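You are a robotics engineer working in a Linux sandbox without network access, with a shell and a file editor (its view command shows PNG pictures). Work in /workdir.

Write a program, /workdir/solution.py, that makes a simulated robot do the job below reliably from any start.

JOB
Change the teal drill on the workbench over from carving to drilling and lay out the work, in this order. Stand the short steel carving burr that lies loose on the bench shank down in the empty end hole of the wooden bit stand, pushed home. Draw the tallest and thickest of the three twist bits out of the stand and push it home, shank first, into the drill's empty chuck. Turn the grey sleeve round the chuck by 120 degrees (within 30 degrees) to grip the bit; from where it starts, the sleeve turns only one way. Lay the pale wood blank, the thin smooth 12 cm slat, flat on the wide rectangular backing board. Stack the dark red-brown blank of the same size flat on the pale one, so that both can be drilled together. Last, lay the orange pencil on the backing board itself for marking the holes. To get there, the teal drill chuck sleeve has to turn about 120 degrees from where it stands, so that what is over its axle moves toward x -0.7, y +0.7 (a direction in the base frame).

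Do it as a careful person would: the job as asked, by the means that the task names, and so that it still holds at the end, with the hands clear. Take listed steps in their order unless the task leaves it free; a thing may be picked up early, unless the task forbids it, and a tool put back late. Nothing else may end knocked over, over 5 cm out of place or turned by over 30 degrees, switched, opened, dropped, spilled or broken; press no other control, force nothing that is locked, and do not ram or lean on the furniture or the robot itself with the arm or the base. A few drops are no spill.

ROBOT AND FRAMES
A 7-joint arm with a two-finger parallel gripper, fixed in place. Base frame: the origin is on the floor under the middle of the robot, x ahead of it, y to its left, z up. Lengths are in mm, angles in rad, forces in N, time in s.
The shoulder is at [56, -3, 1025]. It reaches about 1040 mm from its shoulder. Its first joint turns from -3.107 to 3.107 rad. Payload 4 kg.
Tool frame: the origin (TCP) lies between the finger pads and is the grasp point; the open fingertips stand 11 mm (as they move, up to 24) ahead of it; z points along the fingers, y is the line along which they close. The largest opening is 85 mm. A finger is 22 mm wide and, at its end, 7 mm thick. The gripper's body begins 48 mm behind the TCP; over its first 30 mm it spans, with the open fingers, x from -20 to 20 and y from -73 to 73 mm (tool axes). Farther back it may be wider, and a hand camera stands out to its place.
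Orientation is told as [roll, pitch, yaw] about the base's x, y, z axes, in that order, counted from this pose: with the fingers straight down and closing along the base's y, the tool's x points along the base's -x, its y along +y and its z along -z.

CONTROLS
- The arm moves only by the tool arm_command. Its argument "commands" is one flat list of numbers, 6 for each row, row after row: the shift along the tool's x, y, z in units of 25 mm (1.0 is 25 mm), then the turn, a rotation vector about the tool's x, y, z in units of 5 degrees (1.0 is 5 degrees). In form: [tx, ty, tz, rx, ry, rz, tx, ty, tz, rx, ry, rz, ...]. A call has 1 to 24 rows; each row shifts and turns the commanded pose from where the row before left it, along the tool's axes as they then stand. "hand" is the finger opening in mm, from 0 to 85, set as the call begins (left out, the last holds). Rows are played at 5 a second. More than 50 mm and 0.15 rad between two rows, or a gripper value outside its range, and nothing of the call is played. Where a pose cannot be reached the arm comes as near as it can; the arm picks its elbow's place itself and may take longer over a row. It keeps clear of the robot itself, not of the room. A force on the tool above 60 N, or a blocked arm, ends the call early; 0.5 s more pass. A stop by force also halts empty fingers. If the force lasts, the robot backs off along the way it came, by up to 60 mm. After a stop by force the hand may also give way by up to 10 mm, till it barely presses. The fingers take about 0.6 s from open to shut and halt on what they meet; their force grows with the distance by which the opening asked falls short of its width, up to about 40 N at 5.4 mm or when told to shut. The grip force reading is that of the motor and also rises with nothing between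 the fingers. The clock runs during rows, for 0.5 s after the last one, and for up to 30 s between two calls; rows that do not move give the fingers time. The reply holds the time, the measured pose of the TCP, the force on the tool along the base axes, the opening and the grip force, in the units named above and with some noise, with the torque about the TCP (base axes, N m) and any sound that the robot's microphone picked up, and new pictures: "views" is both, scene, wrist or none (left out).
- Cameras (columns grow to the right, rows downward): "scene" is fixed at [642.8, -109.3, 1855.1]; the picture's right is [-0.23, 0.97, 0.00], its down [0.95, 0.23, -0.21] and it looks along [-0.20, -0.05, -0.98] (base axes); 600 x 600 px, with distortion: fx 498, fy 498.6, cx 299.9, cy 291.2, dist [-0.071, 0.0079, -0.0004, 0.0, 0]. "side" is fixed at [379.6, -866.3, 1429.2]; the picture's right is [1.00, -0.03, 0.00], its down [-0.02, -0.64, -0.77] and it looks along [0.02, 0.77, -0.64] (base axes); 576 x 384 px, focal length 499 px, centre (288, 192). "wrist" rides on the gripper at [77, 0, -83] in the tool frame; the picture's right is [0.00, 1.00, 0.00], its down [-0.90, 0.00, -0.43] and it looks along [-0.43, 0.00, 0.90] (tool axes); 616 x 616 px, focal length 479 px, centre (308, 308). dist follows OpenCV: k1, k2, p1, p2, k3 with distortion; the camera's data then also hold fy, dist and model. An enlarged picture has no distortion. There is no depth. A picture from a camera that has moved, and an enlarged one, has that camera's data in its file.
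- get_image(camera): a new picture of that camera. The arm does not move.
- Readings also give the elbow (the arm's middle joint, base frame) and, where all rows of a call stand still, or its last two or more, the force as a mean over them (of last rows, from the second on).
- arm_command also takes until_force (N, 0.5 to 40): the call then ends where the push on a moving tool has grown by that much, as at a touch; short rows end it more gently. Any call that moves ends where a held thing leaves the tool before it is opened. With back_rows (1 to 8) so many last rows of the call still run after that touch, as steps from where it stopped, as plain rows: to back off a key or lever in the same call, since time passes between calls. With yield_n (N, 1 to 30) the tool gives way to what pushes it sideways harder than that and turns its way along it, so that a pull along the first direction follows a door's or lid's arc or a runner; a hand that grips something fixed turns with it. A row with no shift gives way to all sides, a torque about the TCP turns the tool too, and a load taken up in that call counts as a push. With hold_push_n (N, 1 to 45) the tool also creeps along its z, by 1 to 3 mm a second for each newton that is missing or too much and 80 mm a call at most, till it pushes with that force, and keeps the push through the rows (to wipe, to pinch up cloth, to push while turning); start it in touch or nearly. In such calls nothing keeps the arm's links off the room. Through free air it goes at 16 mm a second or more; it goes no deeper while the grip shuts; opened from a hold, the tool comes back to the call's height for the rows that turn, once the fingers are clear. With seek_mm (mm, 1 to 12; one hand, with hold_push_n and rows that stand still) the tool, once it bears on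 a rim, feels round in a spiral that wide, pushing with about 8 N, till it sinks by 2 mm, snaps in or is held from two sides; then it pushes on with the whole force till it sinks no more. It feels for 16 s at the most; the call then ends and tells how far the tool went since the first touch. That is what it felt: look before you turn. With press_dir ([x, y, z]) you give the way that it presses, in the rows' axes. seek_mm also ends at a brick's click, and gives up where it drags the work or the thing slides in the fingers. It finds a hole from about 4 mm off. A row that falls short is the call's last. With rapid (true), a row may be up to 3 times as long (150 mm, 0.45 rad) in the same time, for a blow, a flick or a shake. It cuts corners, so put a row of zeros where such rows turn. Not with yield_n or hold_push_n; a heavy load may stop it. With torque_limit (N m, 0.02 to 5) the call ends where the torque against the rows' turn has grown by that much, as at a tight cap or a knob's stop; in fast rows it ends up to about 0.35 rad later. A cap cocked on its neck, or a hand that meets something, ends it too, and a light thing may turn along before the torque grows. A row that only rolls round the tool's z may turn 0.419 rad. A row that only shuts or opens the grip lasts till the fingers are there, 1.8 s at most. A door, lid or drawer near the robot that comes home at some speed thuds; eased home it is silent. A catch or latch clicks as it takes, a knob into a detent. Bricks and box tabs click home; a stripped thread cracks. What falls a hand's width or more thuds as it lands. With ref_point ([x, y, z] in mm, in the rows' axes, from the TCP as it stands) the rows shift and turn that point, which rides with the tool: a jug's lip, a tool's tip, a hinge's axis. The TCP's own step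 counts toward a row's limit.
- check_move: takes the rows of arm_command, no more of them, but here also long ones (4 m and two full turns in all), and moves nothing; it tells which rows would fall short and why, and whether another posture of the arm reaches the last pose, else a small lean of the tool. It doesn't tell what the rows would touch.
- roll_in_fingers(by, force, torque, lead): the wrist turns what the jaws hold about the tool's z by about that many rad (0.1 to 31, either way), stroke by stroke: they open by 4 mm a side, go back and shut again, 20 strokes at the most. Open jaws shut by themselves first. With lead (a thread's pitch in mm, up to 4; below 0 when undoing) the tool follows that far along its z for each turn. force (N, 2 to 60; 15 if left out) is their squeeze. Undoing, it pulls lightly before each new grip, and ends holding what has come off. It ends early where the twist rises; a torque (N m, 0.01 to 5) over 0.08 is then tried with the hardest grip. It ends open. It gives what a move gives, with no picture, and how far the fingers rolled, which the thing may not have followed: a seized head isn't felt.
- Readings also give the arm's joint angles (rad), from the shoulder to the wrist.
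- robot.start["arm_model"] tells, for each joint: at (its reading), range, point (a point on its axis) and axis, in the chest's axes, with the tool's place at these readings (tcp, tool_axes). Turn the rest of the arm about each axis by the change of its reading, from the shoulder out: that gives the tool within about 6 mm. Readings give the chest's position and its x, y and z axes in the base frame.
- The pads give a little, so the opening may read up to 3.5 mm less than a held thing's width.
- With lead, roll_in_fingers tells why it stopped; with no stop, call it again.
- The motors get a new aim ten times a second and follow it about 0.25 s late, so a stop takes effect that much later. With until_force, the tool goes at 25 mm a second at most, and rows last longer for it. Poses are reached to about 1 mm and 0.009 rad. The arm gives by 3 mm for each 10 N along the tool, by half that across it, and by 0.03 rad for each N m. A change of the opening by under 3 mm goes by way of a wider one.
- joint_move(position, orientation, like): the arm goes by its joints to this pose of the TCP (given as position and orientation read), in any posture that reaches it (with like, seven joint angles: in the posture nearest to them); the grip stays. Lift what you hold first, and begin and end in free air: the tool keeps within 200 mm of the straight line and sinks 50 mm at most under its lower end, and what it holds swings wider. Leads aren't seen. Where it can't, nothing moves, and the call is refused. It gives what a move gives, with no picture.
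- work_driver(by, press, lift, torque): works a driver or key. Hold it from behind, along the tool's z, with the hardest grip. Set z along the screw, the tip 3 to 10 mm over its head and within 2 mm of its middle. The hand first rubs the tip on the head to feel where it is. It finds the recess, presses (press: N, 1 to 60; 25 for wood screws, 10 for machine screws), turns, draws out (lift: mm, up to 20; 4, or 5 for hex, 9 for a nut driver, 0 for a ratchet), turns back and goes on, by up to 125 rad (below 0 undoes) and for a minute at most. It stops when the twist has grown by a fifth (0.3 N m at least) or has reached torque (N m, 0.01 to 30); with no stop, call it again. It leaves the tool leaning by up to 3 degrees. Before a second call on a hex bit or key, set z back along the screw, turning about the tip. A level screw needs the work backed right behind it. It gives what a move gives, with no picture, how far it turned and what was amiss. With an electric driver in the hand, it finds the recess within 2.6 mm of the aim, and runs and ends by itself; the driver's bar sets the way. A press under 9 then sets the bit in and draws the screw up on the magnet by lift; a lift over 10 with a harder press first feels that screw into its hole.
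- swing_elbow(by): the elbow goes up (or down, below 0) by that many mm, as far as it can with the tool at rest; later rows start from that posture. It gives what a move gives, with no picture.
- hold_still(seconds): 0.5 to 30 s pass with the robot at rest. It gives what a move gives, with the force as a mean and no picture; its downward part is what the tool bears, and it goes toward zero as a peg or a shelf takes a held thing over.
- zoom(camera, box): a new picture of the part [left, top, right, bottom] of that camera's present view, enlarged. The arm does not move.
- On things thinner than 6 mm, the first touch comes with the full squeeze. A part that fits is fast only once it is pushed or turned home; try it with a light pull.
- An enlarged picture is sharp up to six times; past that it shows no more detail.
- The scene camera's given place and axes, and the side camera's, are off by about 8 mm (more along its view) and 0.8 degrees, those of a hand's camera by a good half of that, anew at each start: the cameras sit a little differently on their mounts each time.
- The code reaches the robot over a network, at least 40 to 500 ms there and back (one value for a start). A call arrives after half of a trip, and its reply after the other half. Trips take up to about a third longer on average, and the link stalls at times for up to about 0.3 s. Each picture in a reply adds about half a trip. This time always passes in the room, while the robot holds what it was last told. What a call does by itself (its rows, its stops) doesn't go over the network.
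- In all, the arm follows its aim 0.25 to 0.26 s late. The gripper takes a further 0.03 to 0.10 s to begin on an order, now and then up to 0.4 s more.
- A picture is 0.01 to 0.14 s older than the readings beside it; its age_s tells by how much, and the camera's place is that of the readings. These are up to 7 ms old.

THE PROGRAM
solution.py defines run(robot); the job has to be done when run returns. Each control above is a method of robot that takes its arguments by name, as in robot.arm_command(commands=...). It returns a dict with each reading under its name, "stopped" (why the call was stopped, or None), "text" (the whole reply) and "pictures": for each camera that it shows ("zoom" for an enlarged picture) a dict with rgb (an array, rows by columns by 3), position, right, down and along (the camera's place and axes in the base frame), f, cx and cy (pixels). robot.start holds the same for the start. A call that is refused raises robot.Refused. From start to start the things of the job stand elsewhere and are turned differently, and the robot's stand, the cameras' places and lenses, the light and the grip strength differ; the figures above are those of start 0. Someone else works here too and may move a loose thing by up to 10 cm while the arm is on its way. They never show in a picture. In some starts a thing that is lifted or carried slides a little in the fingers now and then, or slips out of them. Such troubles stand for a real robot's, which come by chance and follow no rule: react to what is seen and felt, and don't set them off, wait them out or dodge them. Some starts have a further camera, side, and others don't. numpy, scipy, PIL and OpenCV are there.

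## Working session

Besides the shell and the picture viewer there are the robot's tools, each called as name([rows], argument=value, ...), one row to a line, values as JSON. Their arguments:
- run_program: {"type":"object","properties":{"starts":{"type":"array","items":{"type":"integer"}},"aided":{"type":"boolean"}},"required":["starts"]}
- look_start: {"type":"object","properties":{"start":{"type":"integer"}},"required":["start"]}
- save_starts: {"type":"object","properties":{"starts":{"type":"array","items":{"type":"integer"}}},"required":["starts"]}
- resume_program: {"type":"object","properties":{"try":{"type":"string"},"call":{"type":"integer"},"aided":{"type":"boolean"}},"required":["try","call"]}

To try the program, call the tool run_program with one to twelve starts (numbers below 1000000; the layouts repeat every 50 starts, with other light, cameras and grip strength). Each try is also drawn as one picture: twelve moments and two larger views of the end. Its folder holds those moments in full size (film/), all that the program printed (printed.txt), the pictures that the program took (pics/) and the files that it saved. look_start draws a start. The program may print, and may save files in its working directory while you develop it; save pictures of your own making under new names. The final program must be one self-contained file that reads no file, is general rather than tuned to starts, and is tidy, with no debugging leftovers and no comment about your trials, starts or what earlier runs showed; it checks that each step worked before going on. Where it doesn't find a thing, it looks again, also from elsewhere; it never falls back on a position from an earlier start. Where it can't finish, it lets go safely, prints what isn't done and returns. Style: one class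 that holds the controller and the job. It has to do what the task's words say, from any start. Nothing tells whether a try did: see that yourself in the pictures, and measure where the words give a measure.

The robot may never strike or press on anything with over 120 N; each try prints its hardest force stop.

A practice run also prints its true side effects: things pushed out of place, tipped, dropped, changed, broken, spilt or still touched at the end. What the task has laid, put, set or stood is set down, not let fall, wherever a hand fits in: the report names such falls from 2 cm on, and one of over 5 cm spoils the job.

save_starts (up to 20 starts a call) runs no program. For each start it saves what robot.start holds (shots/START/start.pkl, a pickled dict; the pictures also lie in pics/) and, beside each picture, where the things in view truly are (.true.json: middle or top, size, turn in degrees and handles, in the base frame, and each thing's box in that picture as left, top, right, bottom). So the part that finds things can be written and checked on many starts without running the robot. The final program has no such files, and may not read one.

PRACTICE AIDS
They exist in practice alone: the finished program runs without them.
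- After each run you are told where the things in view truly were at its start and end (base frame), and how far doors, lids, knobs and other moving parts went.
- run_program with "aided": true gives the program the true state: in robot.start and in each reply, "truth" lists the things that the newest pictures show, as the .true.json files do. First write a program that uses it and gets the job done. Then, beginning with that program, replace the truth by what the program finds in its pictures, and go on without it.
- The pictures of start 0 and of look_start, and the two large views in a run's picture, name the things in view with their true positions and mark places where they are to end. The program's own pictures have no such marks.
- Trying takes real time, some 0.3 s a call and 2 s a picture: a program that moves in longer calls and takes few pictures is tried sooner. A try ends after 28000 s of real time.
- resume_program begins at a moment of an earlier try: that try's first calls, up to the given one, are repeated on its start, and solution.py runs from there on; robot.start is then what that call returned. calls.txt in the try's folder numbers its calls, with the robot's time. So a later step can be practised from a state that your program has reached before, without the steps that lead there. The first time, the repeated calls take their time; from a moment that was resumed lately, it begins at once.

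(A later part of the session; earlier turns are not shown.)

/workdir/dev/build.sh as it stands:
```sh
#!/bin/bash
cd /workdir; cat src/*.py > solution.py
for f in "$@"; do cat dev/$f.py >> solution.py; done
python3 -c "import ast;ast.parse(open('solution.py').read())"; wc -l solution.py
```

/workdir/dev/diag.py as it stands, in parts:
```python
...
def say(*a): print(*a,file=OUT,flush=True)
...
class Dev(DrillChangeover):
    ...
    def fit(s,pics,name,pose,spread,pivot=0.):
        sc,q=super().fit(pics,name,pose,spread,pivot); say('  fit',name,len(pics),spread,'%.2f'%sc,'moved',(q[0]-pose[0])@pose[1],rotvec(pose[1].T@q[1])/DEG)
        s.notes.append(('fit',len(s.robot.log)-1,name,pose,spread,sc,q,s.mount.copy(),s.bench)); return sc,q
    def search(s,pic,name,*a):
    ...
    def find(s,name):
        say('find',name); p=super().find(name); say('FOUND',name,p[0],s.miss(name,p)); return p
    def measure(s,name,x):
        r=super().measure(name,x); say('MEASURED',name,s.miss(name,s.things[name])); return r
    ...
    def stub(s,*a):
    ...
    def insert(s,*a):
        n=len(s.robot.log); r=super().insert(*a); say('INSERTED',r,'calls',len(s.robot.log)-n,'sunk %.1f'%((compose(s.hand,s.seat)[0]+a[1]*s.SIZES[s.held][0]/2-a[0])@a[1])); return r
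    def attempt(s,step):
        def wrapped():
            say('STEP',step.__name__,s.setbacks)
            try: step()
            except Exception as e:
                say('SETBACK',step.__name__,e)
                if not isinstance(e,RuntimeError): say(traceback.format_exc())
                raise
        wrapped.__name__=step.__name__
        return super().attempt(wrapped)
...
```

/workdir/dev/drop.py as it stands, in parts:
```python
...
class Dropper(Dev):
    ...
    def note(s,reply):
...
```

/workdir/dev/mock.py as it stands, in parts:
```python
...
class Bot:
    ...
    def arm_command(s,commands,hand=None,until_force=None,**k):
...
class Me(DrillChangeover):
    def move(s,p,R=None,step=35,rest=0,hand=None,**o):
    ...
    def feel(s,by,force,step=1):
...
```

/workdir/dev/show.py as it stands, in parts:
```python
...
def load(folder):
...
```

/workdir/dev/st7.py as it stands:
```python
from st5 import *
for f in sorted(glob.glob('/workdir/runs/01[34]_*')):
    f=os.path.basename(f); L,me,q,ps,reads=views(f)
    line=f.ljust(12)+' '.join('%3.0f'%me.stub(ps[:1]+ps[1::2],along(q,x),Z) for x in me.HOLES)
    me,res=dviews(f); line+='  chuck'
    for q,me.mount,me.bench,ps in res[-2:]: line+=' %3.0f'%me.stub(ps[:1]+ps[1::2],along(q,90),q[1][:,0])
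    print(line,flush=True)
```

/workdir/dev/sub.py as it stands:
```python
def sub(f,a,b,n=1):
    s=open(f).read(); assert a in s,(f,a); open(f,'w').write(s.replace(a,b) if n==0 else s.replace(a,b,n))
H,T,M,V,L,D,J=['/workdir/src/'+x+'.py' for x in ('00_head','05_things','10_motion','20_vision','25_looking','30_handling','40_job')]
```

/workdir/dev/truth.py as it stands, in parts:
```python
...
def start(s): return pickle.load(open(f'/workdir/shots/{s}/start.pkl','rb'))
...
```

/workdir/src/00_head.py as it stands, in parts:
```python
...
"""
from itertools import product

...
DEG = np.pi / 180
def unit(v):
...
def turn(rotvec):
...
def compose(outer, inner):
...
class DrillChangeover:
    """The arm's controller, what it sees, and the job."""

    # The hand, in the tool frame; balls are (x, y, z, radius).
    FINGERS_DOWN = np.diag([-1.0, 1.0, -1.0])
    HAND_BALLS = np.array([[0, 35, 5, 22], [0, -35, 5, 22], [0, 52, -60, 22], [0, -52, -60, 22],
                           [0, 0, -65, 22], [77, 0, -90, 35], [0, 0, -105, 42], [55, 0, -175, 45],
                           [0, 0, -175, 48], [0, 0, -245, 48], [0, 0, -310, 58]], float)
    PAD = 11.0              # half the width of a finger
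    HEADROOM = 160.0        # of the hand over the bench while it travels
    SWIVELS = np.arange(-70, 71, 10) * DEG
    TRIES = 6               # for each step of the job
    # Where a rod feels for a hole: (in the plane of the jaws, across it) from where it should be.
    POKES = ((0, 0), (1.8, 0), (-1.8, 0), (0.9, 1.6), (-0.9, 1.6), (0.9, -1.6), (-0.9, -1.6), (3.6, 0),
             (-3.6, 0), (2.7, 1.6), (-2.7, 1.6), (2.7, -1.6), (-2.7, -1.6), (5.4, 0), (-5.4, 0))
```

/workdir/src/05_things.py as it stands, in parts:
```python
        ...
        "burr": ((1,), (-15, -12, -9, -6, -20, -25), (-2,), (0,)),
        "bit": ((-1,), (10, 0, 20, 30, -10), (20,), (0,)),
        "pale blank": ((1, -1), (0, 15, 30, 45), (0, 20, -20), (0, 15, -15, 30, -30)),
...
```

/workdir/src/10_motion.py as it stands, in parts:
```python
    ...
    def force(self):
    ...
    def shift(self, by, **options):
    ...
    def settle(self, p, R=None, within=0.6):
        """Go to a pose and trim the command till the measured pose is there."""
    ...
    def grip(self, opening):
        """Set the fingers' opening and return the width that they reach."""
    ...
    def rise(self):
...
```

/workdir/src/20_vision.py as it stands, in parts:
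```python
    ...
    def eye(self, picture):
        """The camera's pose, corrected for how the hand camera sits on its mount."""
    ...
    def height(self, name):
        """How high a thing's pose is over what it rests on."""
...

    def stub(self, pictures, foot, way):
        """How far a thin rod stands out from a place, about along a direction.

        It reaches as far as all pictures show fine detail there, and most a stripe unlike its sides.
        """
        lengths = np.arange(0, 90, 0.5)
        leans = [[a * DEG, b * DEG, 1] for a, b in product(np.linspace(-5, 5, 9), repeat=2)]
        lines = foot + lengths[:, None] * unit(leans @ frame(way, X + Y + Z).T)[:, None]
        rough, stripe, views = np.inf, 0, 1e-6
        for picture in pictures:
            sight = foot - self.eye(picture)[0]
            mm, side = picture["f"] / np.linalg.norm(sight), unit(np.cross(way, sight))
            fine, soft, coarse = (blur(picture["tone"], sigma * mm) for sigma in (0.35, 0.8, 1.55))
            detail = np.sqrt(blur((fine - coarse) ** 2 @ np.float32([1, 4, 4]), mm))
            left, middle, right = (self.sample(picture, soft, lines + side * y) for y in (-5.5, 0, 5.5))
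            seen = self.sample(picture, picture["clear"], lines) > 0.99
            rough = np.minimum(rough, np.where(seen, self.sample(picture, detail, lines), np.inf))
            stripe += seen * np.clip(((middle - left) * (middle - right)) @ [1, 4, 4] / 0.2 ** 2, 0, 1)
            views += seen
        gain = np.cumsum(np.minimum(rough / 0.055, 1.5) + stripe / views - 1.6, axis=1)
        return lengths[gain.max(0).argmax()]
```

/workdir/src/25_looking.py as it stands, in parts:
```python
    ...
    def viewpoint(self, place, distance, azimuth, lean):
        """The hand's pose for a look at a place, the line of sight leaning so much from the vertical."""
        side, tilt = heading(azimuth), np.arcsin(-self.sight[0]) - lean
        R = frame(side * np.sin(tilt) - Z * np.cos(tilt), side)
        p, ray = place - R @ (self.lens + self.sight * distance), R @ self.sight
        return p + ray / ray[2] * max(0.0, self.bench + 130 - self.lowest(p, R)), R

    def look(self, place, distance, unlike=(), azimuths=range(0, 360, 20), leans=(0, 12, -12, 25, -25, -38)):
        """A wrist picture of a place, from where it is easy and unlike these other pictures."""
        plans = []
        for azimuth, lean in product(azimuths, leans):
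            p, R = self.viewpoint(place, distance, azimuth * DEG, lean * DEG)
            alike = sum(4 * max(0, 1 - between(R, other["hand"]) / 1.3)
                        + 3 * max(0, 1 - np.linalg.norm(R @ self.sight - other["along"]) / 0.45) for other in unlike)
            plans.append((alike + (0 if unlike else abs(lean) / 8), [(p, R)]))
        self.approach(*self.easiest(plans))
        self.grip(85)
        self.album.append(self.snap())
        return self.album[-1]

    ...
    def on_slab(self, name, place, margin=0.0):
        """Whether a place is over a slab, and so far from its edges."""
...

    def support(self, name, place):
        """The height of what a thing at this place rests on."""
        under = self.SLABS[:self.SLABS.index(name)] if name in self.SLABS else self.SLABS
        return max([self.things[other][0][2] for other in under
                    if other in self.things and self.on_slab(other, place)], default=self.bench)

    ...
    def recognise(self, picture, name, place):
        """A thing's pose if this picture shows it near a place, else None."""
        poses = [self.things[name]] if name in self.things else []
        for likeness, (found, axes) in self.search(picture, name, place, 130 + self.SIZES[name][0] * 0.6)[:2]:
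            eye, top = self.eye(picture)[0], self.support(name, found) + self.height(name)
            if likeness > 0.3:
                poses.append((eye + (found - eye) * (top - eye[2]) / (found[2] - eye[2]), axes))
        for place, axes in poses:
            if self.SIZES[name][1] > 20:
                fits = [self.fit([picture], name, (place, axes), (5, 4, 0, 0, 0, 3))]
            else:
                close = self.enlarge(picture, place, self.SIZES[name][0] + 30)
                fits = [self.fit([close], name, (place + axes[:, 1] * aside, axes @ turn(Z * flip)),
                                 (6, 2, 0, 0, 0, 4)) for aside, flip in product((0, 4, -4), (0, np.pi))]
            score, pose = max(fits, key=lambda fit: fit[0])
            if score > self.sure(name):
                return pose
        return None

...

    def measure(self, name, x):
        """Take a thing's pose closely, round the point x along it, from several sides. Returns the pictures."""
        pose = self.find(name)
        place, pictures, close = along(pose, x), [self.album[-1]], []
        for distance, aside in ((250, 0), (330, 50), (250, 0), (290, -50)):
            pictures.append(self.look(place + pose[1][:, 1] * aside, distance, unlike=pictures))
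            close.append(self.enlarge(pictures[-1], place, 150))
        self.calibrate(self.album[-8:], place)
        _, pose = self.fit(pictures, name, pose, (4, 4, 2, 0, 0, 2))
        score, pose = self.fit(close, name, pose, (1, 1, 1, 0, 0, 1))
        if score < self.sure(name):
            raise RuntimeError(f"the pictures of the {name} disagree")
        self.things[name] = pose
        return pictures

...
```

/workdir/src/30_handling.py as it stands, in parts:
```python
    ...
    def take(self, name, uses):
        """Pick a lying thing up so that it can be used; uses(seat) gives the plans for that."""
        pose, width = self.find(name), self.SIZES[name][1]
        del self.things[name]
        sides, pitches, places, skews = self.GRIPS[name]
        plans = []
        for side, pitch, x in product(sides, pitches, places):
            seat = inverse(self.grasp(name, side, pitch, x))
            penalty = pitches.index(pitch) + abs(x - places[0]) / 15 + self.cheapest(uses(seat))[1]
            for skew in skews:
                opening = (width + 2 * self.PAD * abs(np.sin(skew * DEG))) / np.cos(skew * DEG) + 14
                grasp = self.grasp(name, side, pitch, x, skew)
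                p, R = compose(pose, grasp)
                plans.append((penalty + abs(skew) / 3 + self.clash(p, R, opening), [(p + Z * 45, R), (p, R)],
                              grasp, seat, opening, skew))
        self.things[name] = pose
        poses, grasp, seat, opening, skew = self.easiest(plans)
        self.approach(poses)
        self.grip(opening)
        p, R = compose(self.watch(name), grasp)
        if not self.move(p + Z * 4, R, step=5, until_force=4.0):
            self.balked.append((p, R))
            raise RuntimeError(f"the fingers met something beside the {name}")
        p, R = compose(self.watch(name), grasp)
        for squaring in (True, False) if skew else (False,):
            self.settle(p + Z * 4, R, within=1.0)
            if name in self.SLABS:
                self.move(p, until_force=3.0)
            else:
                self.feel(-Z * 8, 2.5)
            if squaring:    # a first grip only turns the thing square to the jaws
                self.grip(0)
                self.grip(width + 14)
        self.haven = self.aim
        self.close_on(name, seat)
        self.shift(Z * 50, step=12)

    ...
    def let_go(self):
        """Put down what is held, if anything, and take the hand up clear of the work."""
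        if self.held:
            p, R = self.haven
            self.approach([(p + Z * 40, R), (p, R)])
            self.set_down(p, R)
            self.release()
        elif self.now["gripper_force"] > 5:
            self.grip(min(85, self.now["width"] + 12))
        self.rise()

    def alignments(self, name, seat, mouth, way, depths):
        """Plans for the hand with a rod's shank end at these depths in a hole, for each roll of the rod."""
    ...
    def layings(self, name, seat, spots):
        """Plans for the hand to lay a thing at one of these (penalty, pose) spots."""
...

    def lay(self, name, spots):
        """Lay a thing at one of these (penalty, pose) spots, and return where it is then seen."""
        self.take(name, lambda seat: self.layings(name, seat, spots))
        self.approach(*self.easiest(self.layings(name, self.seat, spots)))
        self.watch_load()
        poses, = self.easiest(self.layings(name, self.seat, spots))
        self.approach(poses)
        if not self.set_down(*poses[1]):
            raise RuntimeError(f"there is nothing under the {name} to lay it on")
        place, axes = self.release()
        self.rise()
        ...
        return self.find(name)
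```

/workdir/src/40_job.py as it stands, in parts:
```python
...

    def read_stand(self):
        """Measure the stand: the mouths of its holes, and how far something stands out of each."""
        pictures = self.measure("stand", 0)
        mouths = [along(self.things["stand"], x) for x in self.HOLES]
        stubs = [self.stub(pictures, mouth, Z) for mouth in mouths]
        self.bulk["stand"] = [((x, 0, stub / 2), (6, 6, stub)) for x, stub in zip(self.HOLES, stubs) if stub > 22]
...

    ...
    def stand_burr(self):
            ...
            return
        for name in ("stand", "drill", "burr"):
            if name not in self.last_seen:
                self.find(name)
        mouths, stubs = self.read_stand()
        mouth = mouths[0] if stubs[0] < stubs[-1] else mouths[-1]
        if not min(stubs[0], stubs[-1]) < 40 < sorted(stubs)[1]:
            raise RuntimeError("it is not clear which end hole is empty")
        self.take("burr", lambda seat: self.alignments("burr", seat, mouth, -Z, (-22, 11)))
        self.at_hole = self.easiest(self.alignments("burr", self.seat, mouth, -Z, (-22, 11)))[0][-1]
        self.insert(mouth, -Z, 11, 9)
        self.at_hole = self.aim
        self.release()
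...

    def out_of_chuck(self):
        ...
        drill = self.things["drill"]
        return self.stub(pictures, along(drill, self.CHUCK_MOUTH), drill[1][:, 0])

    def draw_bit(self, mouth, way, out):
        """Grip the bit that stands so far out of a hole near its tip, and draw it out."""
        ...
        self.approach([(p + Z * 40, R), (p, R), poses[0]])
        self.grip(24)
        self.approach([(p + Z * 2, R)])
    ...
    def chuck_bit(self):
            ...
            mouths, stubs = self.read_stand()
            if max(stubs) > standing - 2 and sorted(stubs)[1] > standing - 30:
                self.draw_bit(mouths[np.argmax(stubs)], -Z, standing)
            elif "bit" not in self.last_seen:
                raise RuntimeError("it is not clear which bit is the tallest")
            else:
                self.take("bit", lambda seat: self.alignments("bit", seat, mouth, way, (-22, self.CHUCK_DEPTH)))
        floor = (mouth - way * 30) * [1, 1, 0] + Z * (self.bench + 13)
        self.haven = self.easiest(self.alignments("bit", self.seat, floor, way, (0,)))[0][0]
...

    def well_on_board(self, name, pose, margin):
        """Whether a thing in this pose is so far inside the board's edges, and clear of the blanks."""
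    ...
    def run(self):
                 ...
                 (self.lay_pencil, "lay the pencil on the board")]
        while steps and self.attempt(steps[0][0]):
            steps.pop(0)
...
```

View /workdir/runs/015_start13/film.png

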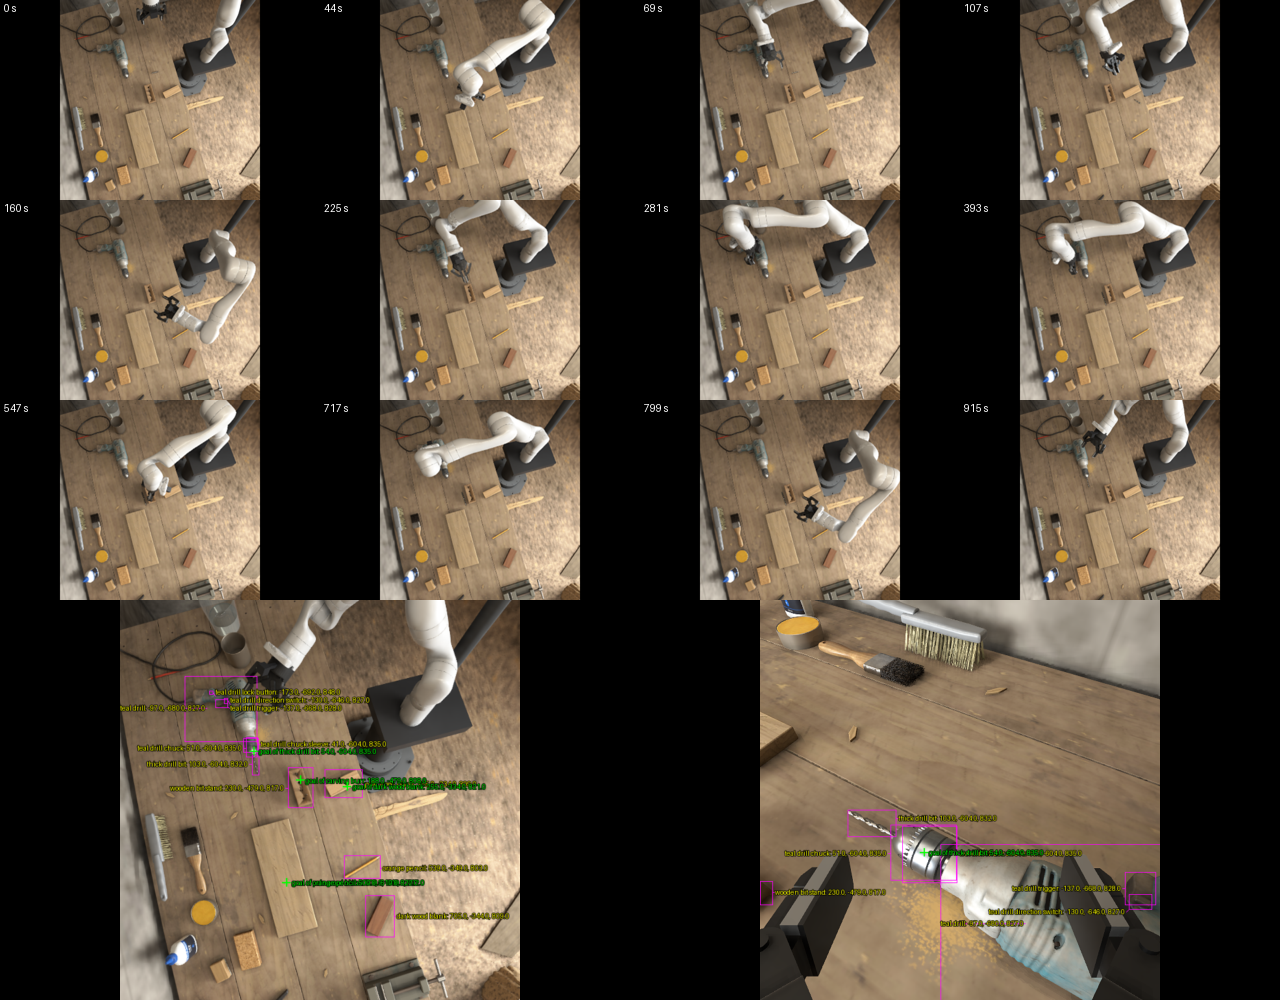

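```bash
cd /workdir/dev; cat > knock.py <<'E'
import pickle,glob,sys,numpy as np
for f in sorted(sum([glob.glob('/workdir/runs/'+a) for a in sys.argv[1:]],[])):
    L=pickle.load(open(f+'/log.pkl','rb')); last={}; ev=[]
    for i,(n,k,r) in enumerate(L):
        for t in r.get('truth',[]):
            if t['name'] in('thin drill bit','medium drill bit','wooden bit stand','teal drill','backing board') and 'centre' in t:
                c=np.array(t['centre'],float); nm=t['name']
                if nm in last and np.abs(c-last[nm][1]).max()>1.5: ev.append('%s #%d-%d %s'%(nm.split()[0],last[nm][0],i,(c-last[nm][1]).astype(int).tolist()))
                last[nm]=i,c
    print(f.split('/')[-1],'; '.join(ev))
E
python3 knock.py '01[345]_*'; cd ..; sed -n '/^STEP stand_burr 1/,/^STEP chuck/p' runs/015_start9/diag.txt | sed -n '/^find burr/,$p' | grep -v "  fit" | cut -c1-150 | head -70
```

```text
013_start14 
013_start17 
013_start30 
013_start39 
013_start4 
013_start7 
014_start1 
014_start2 
014_start20 
014_start22 wooden #79-80 [0, 2, 0]; medium #79-80 [0, 2, 0]
014_start27 
014_start31 
014_start36 
014_start37 
014_start57 
014_start80 
015_start13 thin #351-352 [0, 5, 0]; thin #489-490 [-1, 2, 0]; medium #489-490 [0, 2, 0]
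015_start22 
015_start35 wooden #128-129 [0, 4, 0]; medium #128-129 [0, 3, 0]; thin #128-129 [0, 2, 0]; wooden #131-132 [-1, -5, 0]; medium #131-132 [-1, -7, 0]; thin #131-132 [-1, -3, 0]; thin #271-272 [5, 0, 0]; thin #274-275 [0, -2, 0]; thin #275-276 [0, 4, 0]; thin #346-347 [0, 4, -1]
015_start5 
015_start72 
015_start9 wooden #129-130 [-1, -4, 0]; medium #129-130 [3, -7, 0]; thin #129-130 [-5, -6, 0]; wooden #132-133 [1, 5, 0]; medium #132-133 [0, 12, 0]; thin #132-133 [0, 2, -1]
find burr
   #102 170.4 arm_c  [248.7, -410.9, 984.9] F[-0.9, -0.2, 0.0] T[0.03, -0.01, 0.0] w85.1/0.0  
   #103 173.6 joint  [159.6, -384.8, 987.7] F[0.3, -0.5, -0.9] T[-0.04, -0.04, -0.01] w85.1/0.0  
   #104 174.5 arm_c {'until_force': 7.0} [158.6, -385.8, 982.1] F[-0.8, 0.0, -0.4] T[0.01, 0.05, 0.03] w85.1/0.1  
   #105 175.9 arm_c {'hand': 85.0} [158.8, -385.8, 982.4] F[-0.07, -0.16, -0.19] T[0.0, -0.01, -0.01] w85.1/0.1  
   #106 get_image {'camera': 'wrist'}
  search burr wrist [(0.88, [242.0, -295.0]), (0.33, [112.0, -250.0]), (0.28, [-29.0, -438.0]), (0.27, [18.0, -506.0])] 0s
   #107 zoom {'camera': 'wrist', 'box': [346, 485, 466, 606]}
FOUND burr [ 244.7 -292.1  804.1] [0.2 1.2 1.1] (#107)
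   #108 180.7 joint  [242.0, -294.7, 988.2] F[-0.1, 0.0, -0.2] T[0.01, -0.05, 0.01] w85.1/0.1  
   #109 185.9 arm_c {'until_force': 7.0} [242.0, -294.9, 871.8] F[0.0, -0.3, 0.9] T[0.04, -0.01, 0.0] w85.1/0.1  
   #110 187.8 arm_c {'hand': 20.0} [242.2, -295.3, 872.1] F[0.07, -0.16, 0.02] T[0.02, -0.02, -0.05] w20.4/0.0  
   #111 get_image {'camera': 'wrist'}
   #112 zoom {'camera': 'wrist', 'box': [213, 178, 419, 383]}
WATCH burr [-0.2  0.9  1.1] (#112)
   #113 190.8 arm_c {'until_force': 4.0} [241.6, -293.3, 831.0] F[-0.2, -0.4, -0.5] T[0.02, -0.02, -0.01] w20.4/0.0  
   #114 get_image {'camera': 'wrist'}
   #115 zoom {'camera': 'wrist', 'box': [187, 244, 440, 497]}
WATCH burr [-0.5  1.1  1.1] (#115)
   #116 192.4 arm_c  [242.3, -294.4, 831.6] F[0.4, 0.1, 0.0] T[0.03, 0.05, 0.0] w20.4/0.1  
   #117 194.6 arm_c {'until_force': 2.5} [242.3, -294.2, 825.8] F[-0.2, -0.3, 0.5] T[0.02, 0.04, 0.0] w20.4/0.0 stopped in row 8: the force on the too
   #118 196.2 arm_c {'hand': 0.0} [242.3, -294.3, 825.9] F[0.01, -0.25, 0.39] T[0.01, 0.02, 0.0] w5.9/31.4  
   #119 197.9 arm_c  [243.0, -294.9, 876.7] F[-0.5, -0.2, -0.4] T[0.0, 0.02, -0.03] w5.9/31.5  
   #120 199.3 arm_c  [243.3, -292.9, 990.2] F[0.0, -0.2, -0.4] T[-0.01, 0.01, -0.04] w5.9/32.0  
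REFUSED joint_move it found no way there; nothing moved
   #121 205.6 joint  [222.5, -357.0, 987.2] F[-0.2, 0.0, -0.7] T[-0.01, 0.03, -0.01] w5.9/31.8  
   #122 211.6 joint  [115.3, -478.2, 994.5] F[0.3, -0.5, -0.3] T[-0.01, 0.01, 0.02] w5.9/32.1  
   #123 216.5 arm_c {'until_force': 7.0} [114.5, -476.9, 886.9] F[0.7, -0.2, 0.0] T[0.01, 0.0, 0.03] w5.9/31.1  
   #124 get_image {'camera': 'wrist'}
   #125 zoom {'camera': 'wrist', 'box': [150, 225, 481, 556]}
LOAD burr was [-1.3  0.1 -0.4] (#125) NOW [ 1.2  0.3 -0.7] (#125)
   #126 218.0 arm_c {'until_force': 7.0} [114.3, -477.4, 883.9] F[0.8, 0.9, -1.1] T[0.0, -0.03, -0.01] w5.9/31.5  
   #127 219.1 arm_c  [114.1, -477.4, 871.7] F[-0.4, -0.2, 0.2] T[0.04, -0.01, 0.0] w5.9/31.3  
   #128 220.1 arm_c  [114.9, -478.0, 871.6] F[-0.3, 0.5, -0.3] T[0.01, -0.01, -0.07] w5.9/31.7  
   #129 225.0 arm_c {'until_force': 2.5} [115.4, -478.7, 850.7] F[0.8, 0.6, 1.4] T[0.0, -0.02, 0.0] w5.9/31.4  
INSERTED False calls 10 sunk 11.2
   #130 226.6 arm_c {'hand': 17.9} [115.5, -479.2, 850.6] F[0.13, -0.26, 2.53] T[-0.03, -0.04, -0.03] w18.1/0.1  
   #131 228.1 arm_c {'hand': 18.0} [115.5, -479.2, 850.6] F[0.05, -0.53, 2.78] T[-0.01, -0.05, 0.02] w18.1/0.0  
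   #132 229.1 arm_c {'until_force': 7.0} [122.8, -479.4, 855.5] F[0.0, 0.8, 0.4] T[-0.01, 0.02, 0.01] w18.1/0.1  
   #133 230.7 arm_c {'hand': 0.0} [122.8, -479.5, 855.6] F[0.01, -0.18, 0.48] T[-0.02, 0.02, 0.01] w5.9/31.0  
   #134 232.6 arm_c {'until_force': 6.0} [122.7, -479.5, 855.6] F[0.2, -0.4, 1.4] T[-0.05, -0.06, 0.0] w5.9/30.6 stopped in row 7: the force on the to
   #135 234.2 arm_c {'hand': 18.0} [122.7, -479.5, 855.6] F[-0.02, -0.16, 0.34] T[-0.03, -0.01, -0.04] w17.8/0.1  
   #136 235.5 arm_c  [97.0, -477.4, 865.7] F[-0.1, 0.0, -0.7] T[0.01, 0.02, 0.01] w17.8/0.0  
   #137 236.9 arm_c  [95.1, -477.0, 984.6] F[0.3, 0.6, -0.4] T[-0.03, 0.02, -0.01] w17.8/0.0  
STEP chuck_bit 0
```

```bash
cd /workdir/dev; cat > /tmp/p.py <<'E'
from sub import *
sub(H,'''    PAD = 11.0 ''','''    PAST_LOAD = unit([-0.2, 0.42, 1])       # a line of sight that a held thing leaves free
    PAD = 11.0 ''')
sub(V,'''    def stub(self, pictures, foot, way):
        """How far a thin rod stands out from a place, about along a direction.
''','''    def stub(self, pictures, foot, way, lean):
        """How far a thin rod stands out from a place, within so many degrees of a direction.
''')
sub(V,'np.linspace(-5, 5, 9)','np.linspace(-lean, lean, 11)')
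sub(L,'''        p, ray = place - R @ (self.lens + self.sight * distance), R @ self.sight
''','''        ray = R @ (self.PAST_LOAD if self.held else self.sight)
        p = place - R @ self.lens - ray * distance
''')
sub(L,'''    def look(self, place, distance, unlike=(), azimuths=range(0, 360, 20), leans=(0, 12, -12, 25, -25, -38)):''','''    def look(self, place, distance, unlike=()):''')
sub(L,'product(azimuths, leans)','product(range(0, 360, 20), (0, 12, -12, 25, -25, -38))')
sub(L,'''        self.grip(85)
        self.album''','''        if self.held:
            self.shift(np.zeros(3), rest=2)
        else:
            self.grip(85)
        self.album''')
sub(L,'''    def measure(self, name, x):''','''    def measure(self, name, x=0):''')
sub(L,'''        _, pose = self.fit(pictures, name, pose, (4, 4, 2, 0, 0, 2))
        score, pose = self.fit(close, name, pose, (1, 1, 1, 0, 0, 1))
''','''        # A thing that gets carried may have fallen and come to rest on another's edge.
        askew = np.array([0, 0, 6, 12 * (name in self.SLABS), 10, 0]) * (name in self.GRIPS)
        _, pose = self.fit(pictures, name, pose, (4, 4, 2, 0, 0, 2) + askew)
        score, pose = self.fit(close, name, pose, (1, 1, 1, 0, 0, 1) + askew / 5)
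''')
sub(L,'''            if likeness > 0.3:
''','''            if likeness > 0.3 and not self.on_drill(name, found):
''')
sub(L,'''    def support(''','''    def on_drill(self, name, place):
        """Whether a place is on the drill's body, where no other thing can lie."""
        if name == "drill" or "drill" not in self.things:
            return False
        x, y, _ = (place - self.things["drill"][0]) @ self.things["drill"][1]
        return -220 < x < self.CHUCK_MOUTH and abs(y) < (35 if x < 0 else 18)

    def support(''')
sub(D,'''        pose, width = self.find(name), self.SIZES[name][1]
        del self.things[name]
''','''        (self.measure if self.setbacks else self.find)(name)
        pose, width = self.things.pop(name), self.SIZES[name][1]
        up = pose[1][:, 2]
''')
sub(D,'[(p + Z * 45, R), (p, R)]','[(p + up * 45, R), (p, R)]')
sub(D,'self.move(p + Z * 4, R, step=5, until_force=4.0)','self.move(p + up * 4, R, step=5, until_force=4.0)')
sub(D,'self.settle(p + Z * 4, R, within=1.0)','self.settle(p + up * 4, R, within=1.0)')
sub(D,'self.feel(-Z * 8, 2.5)','self.feel(-up * 8, 2.5)')
sub(D,'''    def lay(self, name, spots):
        """Lay a thing at one of these (penalty, pose) spots, and return where it is then seen."""
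        self.take(name, lambda seat: self.layings(name, seat, spots))
''','''    def fetch(self, name, spots):
        self.take(name, lambda seat: self.layings(name, seat, spots))

    def lay(self, spots):
        """Lay the held thing at one of these (penalty, pose) spots, and return where it is then seen."""
        name = self.held
''')
sub(T,'''"bit": ((-1,), (10, 0, 20, 30, -10), (20,), (0,)),''','''"bit": ((-1,), (10, 0, 20, 30, -10), (20, 32, 8), (0, 20, -20)),''')
sub(J,'''    def read_stand(self):''','''    def survey(self):
        """Look once for every thing, so that the hand can keep clear of them all."""
        for name in ("stand", "drill", "burr", "board", "pale blank", "dark blank", "pencil"):
            with suppress(RuntimeError):
                self.find(name)

    def read_stand(self):''')
sub(H,'from itertools','from contextlib import suppress\nfrom itertools')
sub(J,'self.measure("stand", 0)','self.measure("stand")')
sub(J,'self.stub(pictures, mouth, Z)','self.stub(pictures, mouth, Z, 9)')
sub(J,'drill[1][:, 0])\n\n    def draw','drill[1][:, 0], 5)\n\n    def draw')
sub(J,'''        for name in ("stand", "drill", "burr"):
            if name not in self.last_seen:
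                self.find(name)
''','')
sub(J,'''        if not min(stubs[0], stubs[-1]) < 40 < sorted(stubs)[1]:''','''        if not min(stubs[0], stubs[-1]) < 35 < max(stubs[0], stubs[-1]):''')
sub(J,'(-22, 11)','(-22, 10)',0)
sub(J,'''        self.insert(mouth, -Z, 11, 9)
''','''        self.insert(mouth, -Z, 10, 8)
        for _ in range(3):      # fingertips that bear on the stand would drag it as they open
            self.shift(np.zeros(3), rest=3)
            if self.force[2] > 0.7:
                self.shift(Z)
''')
sub(J,'''            if max(stubs) > standing - 2 and sorted(stubs)[1] > standing - 30:
                self.draw_bit(mouths[np.argmax(stubs)], -Z, standing)
            elif "bit" not in self.last_seen:
                raise RuntimeError("it is not clear which bit is the tallest")
            else:
                self.take("bit", lambda seat: self.alignments("bit", seat, mouth, way, (-22, self.CHUCK_DEPTH)))
''','''            second, tallest = sorted(stubs)[-2:]
            if tallest > standing - 2 and second > standing - 14:
                self.draw_bit(mouths[np.argmax(stubs)], -Z, standing)
            elif "bit" in self.last_seen:
                self.take("bit", lambda seat: self.alignments("bit", seat, mouth, way, (-22, self.CHUCK_DEPTH)))
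            else:
                raise RuntimeError("it is not clear which bit is the tallest")
''')
sub(J,'self.grip(24)','self.grip(26)')
s=open(J).read(); i=s.index('    def well_on_board('); j=s.index('    def attempt(')
s=s[:i]+'''    def on_board(self, name, pose, margin=3, clear_of=()):
        """Whether a thing in this pose is so far inside the board's edges, and as far from these others."""
        rim = [pose[0] + pose[1] @ (self.SIZES[name] * np.array([x, y, 0]))
               for x in np.linspace(-0.5, 0.5, 7) for y in (-0.5, 0.5)]
        others = [other for other in clear_of if other != name and other in self.things]
        return all(self.on_slab("board", point, margin)
                   and not any(self.on_slab(other, point, -margin) for other in others) for point in rim)

    def lay_on_board(self, name, yaws):
        """Lay a thing on a free part of the board, turned by one of these angles against it."""
        board, blanks, spots = self.find("board"), ("pale blank", "dark blank"), []
        for x, y, yaw in product(range(-100, 101, 20), (0, 20, -20), yaws):
            pose = compose(board, (np.array([x, y, self.height(name)]), turn(Z * yaw * DEG)))
            if self.on_board(name, pose, 15, blanks):
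                spots.append((np.linalg.norm(pose[0] - self.shoulder) / 50 + abs(y) / 20 + abs(yaw) / 30, pose))
        self.fetch(name, spots)
        if not self.on_board(name, self.lay(spots), 3, blanks):
            raise RuntimeError(f"the {name} is not flat on the board")

    def lay_pale(self):
        self.lay_on_board("pale blank", (0,))

    def stack_dark(self):
        def on_top_of(pose):
            return compose(pose, (Z * self.height("dark blank"), np.eye(3)))

        if "pale blank" not in self.things or not self.on_board("pale blank", self.things["pale blank"]):
            self.lay_pale()
        self.fetch("dark blank", [(0, on_top_of(self.things["pale blank"]))])
        spot = on_top_of(self.find("pale blank"))
        if not self.on_board("dark blank", spot):
            raise RuntimeError("the pale blank is no longer on the board")
        place, axes = self.lay([(0, spot)])
        if np.linalg.norm(place - spot[0]) > 6 or abs(axes[:, 0] @ spot[1][:, 1]) > 5 * DEG:
            raise RuntimeError("the dark blank is not square on the pale one")

    def lay_pencil(self):
        self.lay_on_board("pencil", (0, 20, -20, 40, -40))

'''+s[j:]
open(J,'w').write(s)
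sub(J,'''        while steps and''','''        self.attempt(self.survey)
        while steps and''')
sub('/workdir/dev/diag.py','def measure(s,name,x):','def measure(s,name,x=0):')
sub('/workdir/dev/diag.py',"len(pics),spread,","len(pics),tuple(float('%.2g'%v) for v in spread),")
sub('/workdir/dev/diag.py',"name,pose,spread,sc,q,s.mount","name,pose,tuple(spread),sc,q,s.mount")
E
python3 -c "import sys;sys.path.insert(0,'.');exec(open('/tmp/p.py').read())"
sed -i 's/along(q,x),Z) for x in me.HOLES)/along(q,x),Z,9) for x in me.HOLES)/; s/q\[1\]\[:,0\])$/q[1][:,0],5)/' st7.py; OMP_NUM_THREADS=1 python3 st7.py
cat > drop2.py <<'E'

import random
class Dropper(Dev):
    """practice only: lets each blank and the pencil go once, part of the way to the board"""
    def __init__(s,robot):
        super().__init__(robot); s.rnd=random.Random(int(abs(sum(robot.start['joint angles']))*1000)+DROPSEED); s.todo=set(DROPS)
    def take(s,name,uses):
        super().take(name,uses)
        if name in s.todo:
            s.todo.discard(name); s.rise(); goal=s.things['pale blank' if name!='pale blank' else 'board'][0]
            here=compose(s.hand,s.seat)[0]; way=(goal-here)*[1,1,0]
            edge=next(f for f in np.linspace(0,1,50) if s.on_slab('board',here+way*f))
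            share=s.rnd.uniform(edge-35/np.linalg.norm(way),edge+50/np.linalg.norm(way))
            s.shift(way*share); say('DROP',name,s.p)
            s.robot.arm_command(commands=[0]*18,hand=s.now['width']+20); s.note(s.robot.arm_command(commands=[0]*18,hand=0))
    def attempt(s,step):
        if step.__name__=='stand_burr': s.read_stand()
        if step.__name__ in SKIP: return True
        return super().attempt(step)
DROPSEED=0
DROPS=('pale blank','dark blank','pencil')
SKIP=('stand_burr','chuck_bit','turn_sleeve')
Dev=Dropper
E
./build.sh diag drop2
```

```text
013_start14  15  76  66  53  chuck   0  64
013_start17  16  76  64  54  chuck   0  65
013_start30  12  73  58  55  chuck   0  64
013_start39  12  76  67  55  chuck   0  65
013_start4   54  64  72  10  chuck   0  64
013_start7   15  73  64  56  chuck   0  64
014_start1   17  74  67  56  chuck   0  64
014_start2   14  74  62  54  chuck   2  64
014_start20  14  76  66  56  chuck   0  65
014_start22  10  75  64  53  chuck   0  65
014_start27  14  75  68  54  chuck   0  65
014_start31  14  76  68  56  chuck   1  65
014_start36  12  74  66  56  chuck   1  65
014_start37  16  73  68  52  chuck   2  63
014_start57  16  74  64  55  chuck   1  64
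014_start80  10  73  64  54  chuck   0  64
1271 solution.py
```

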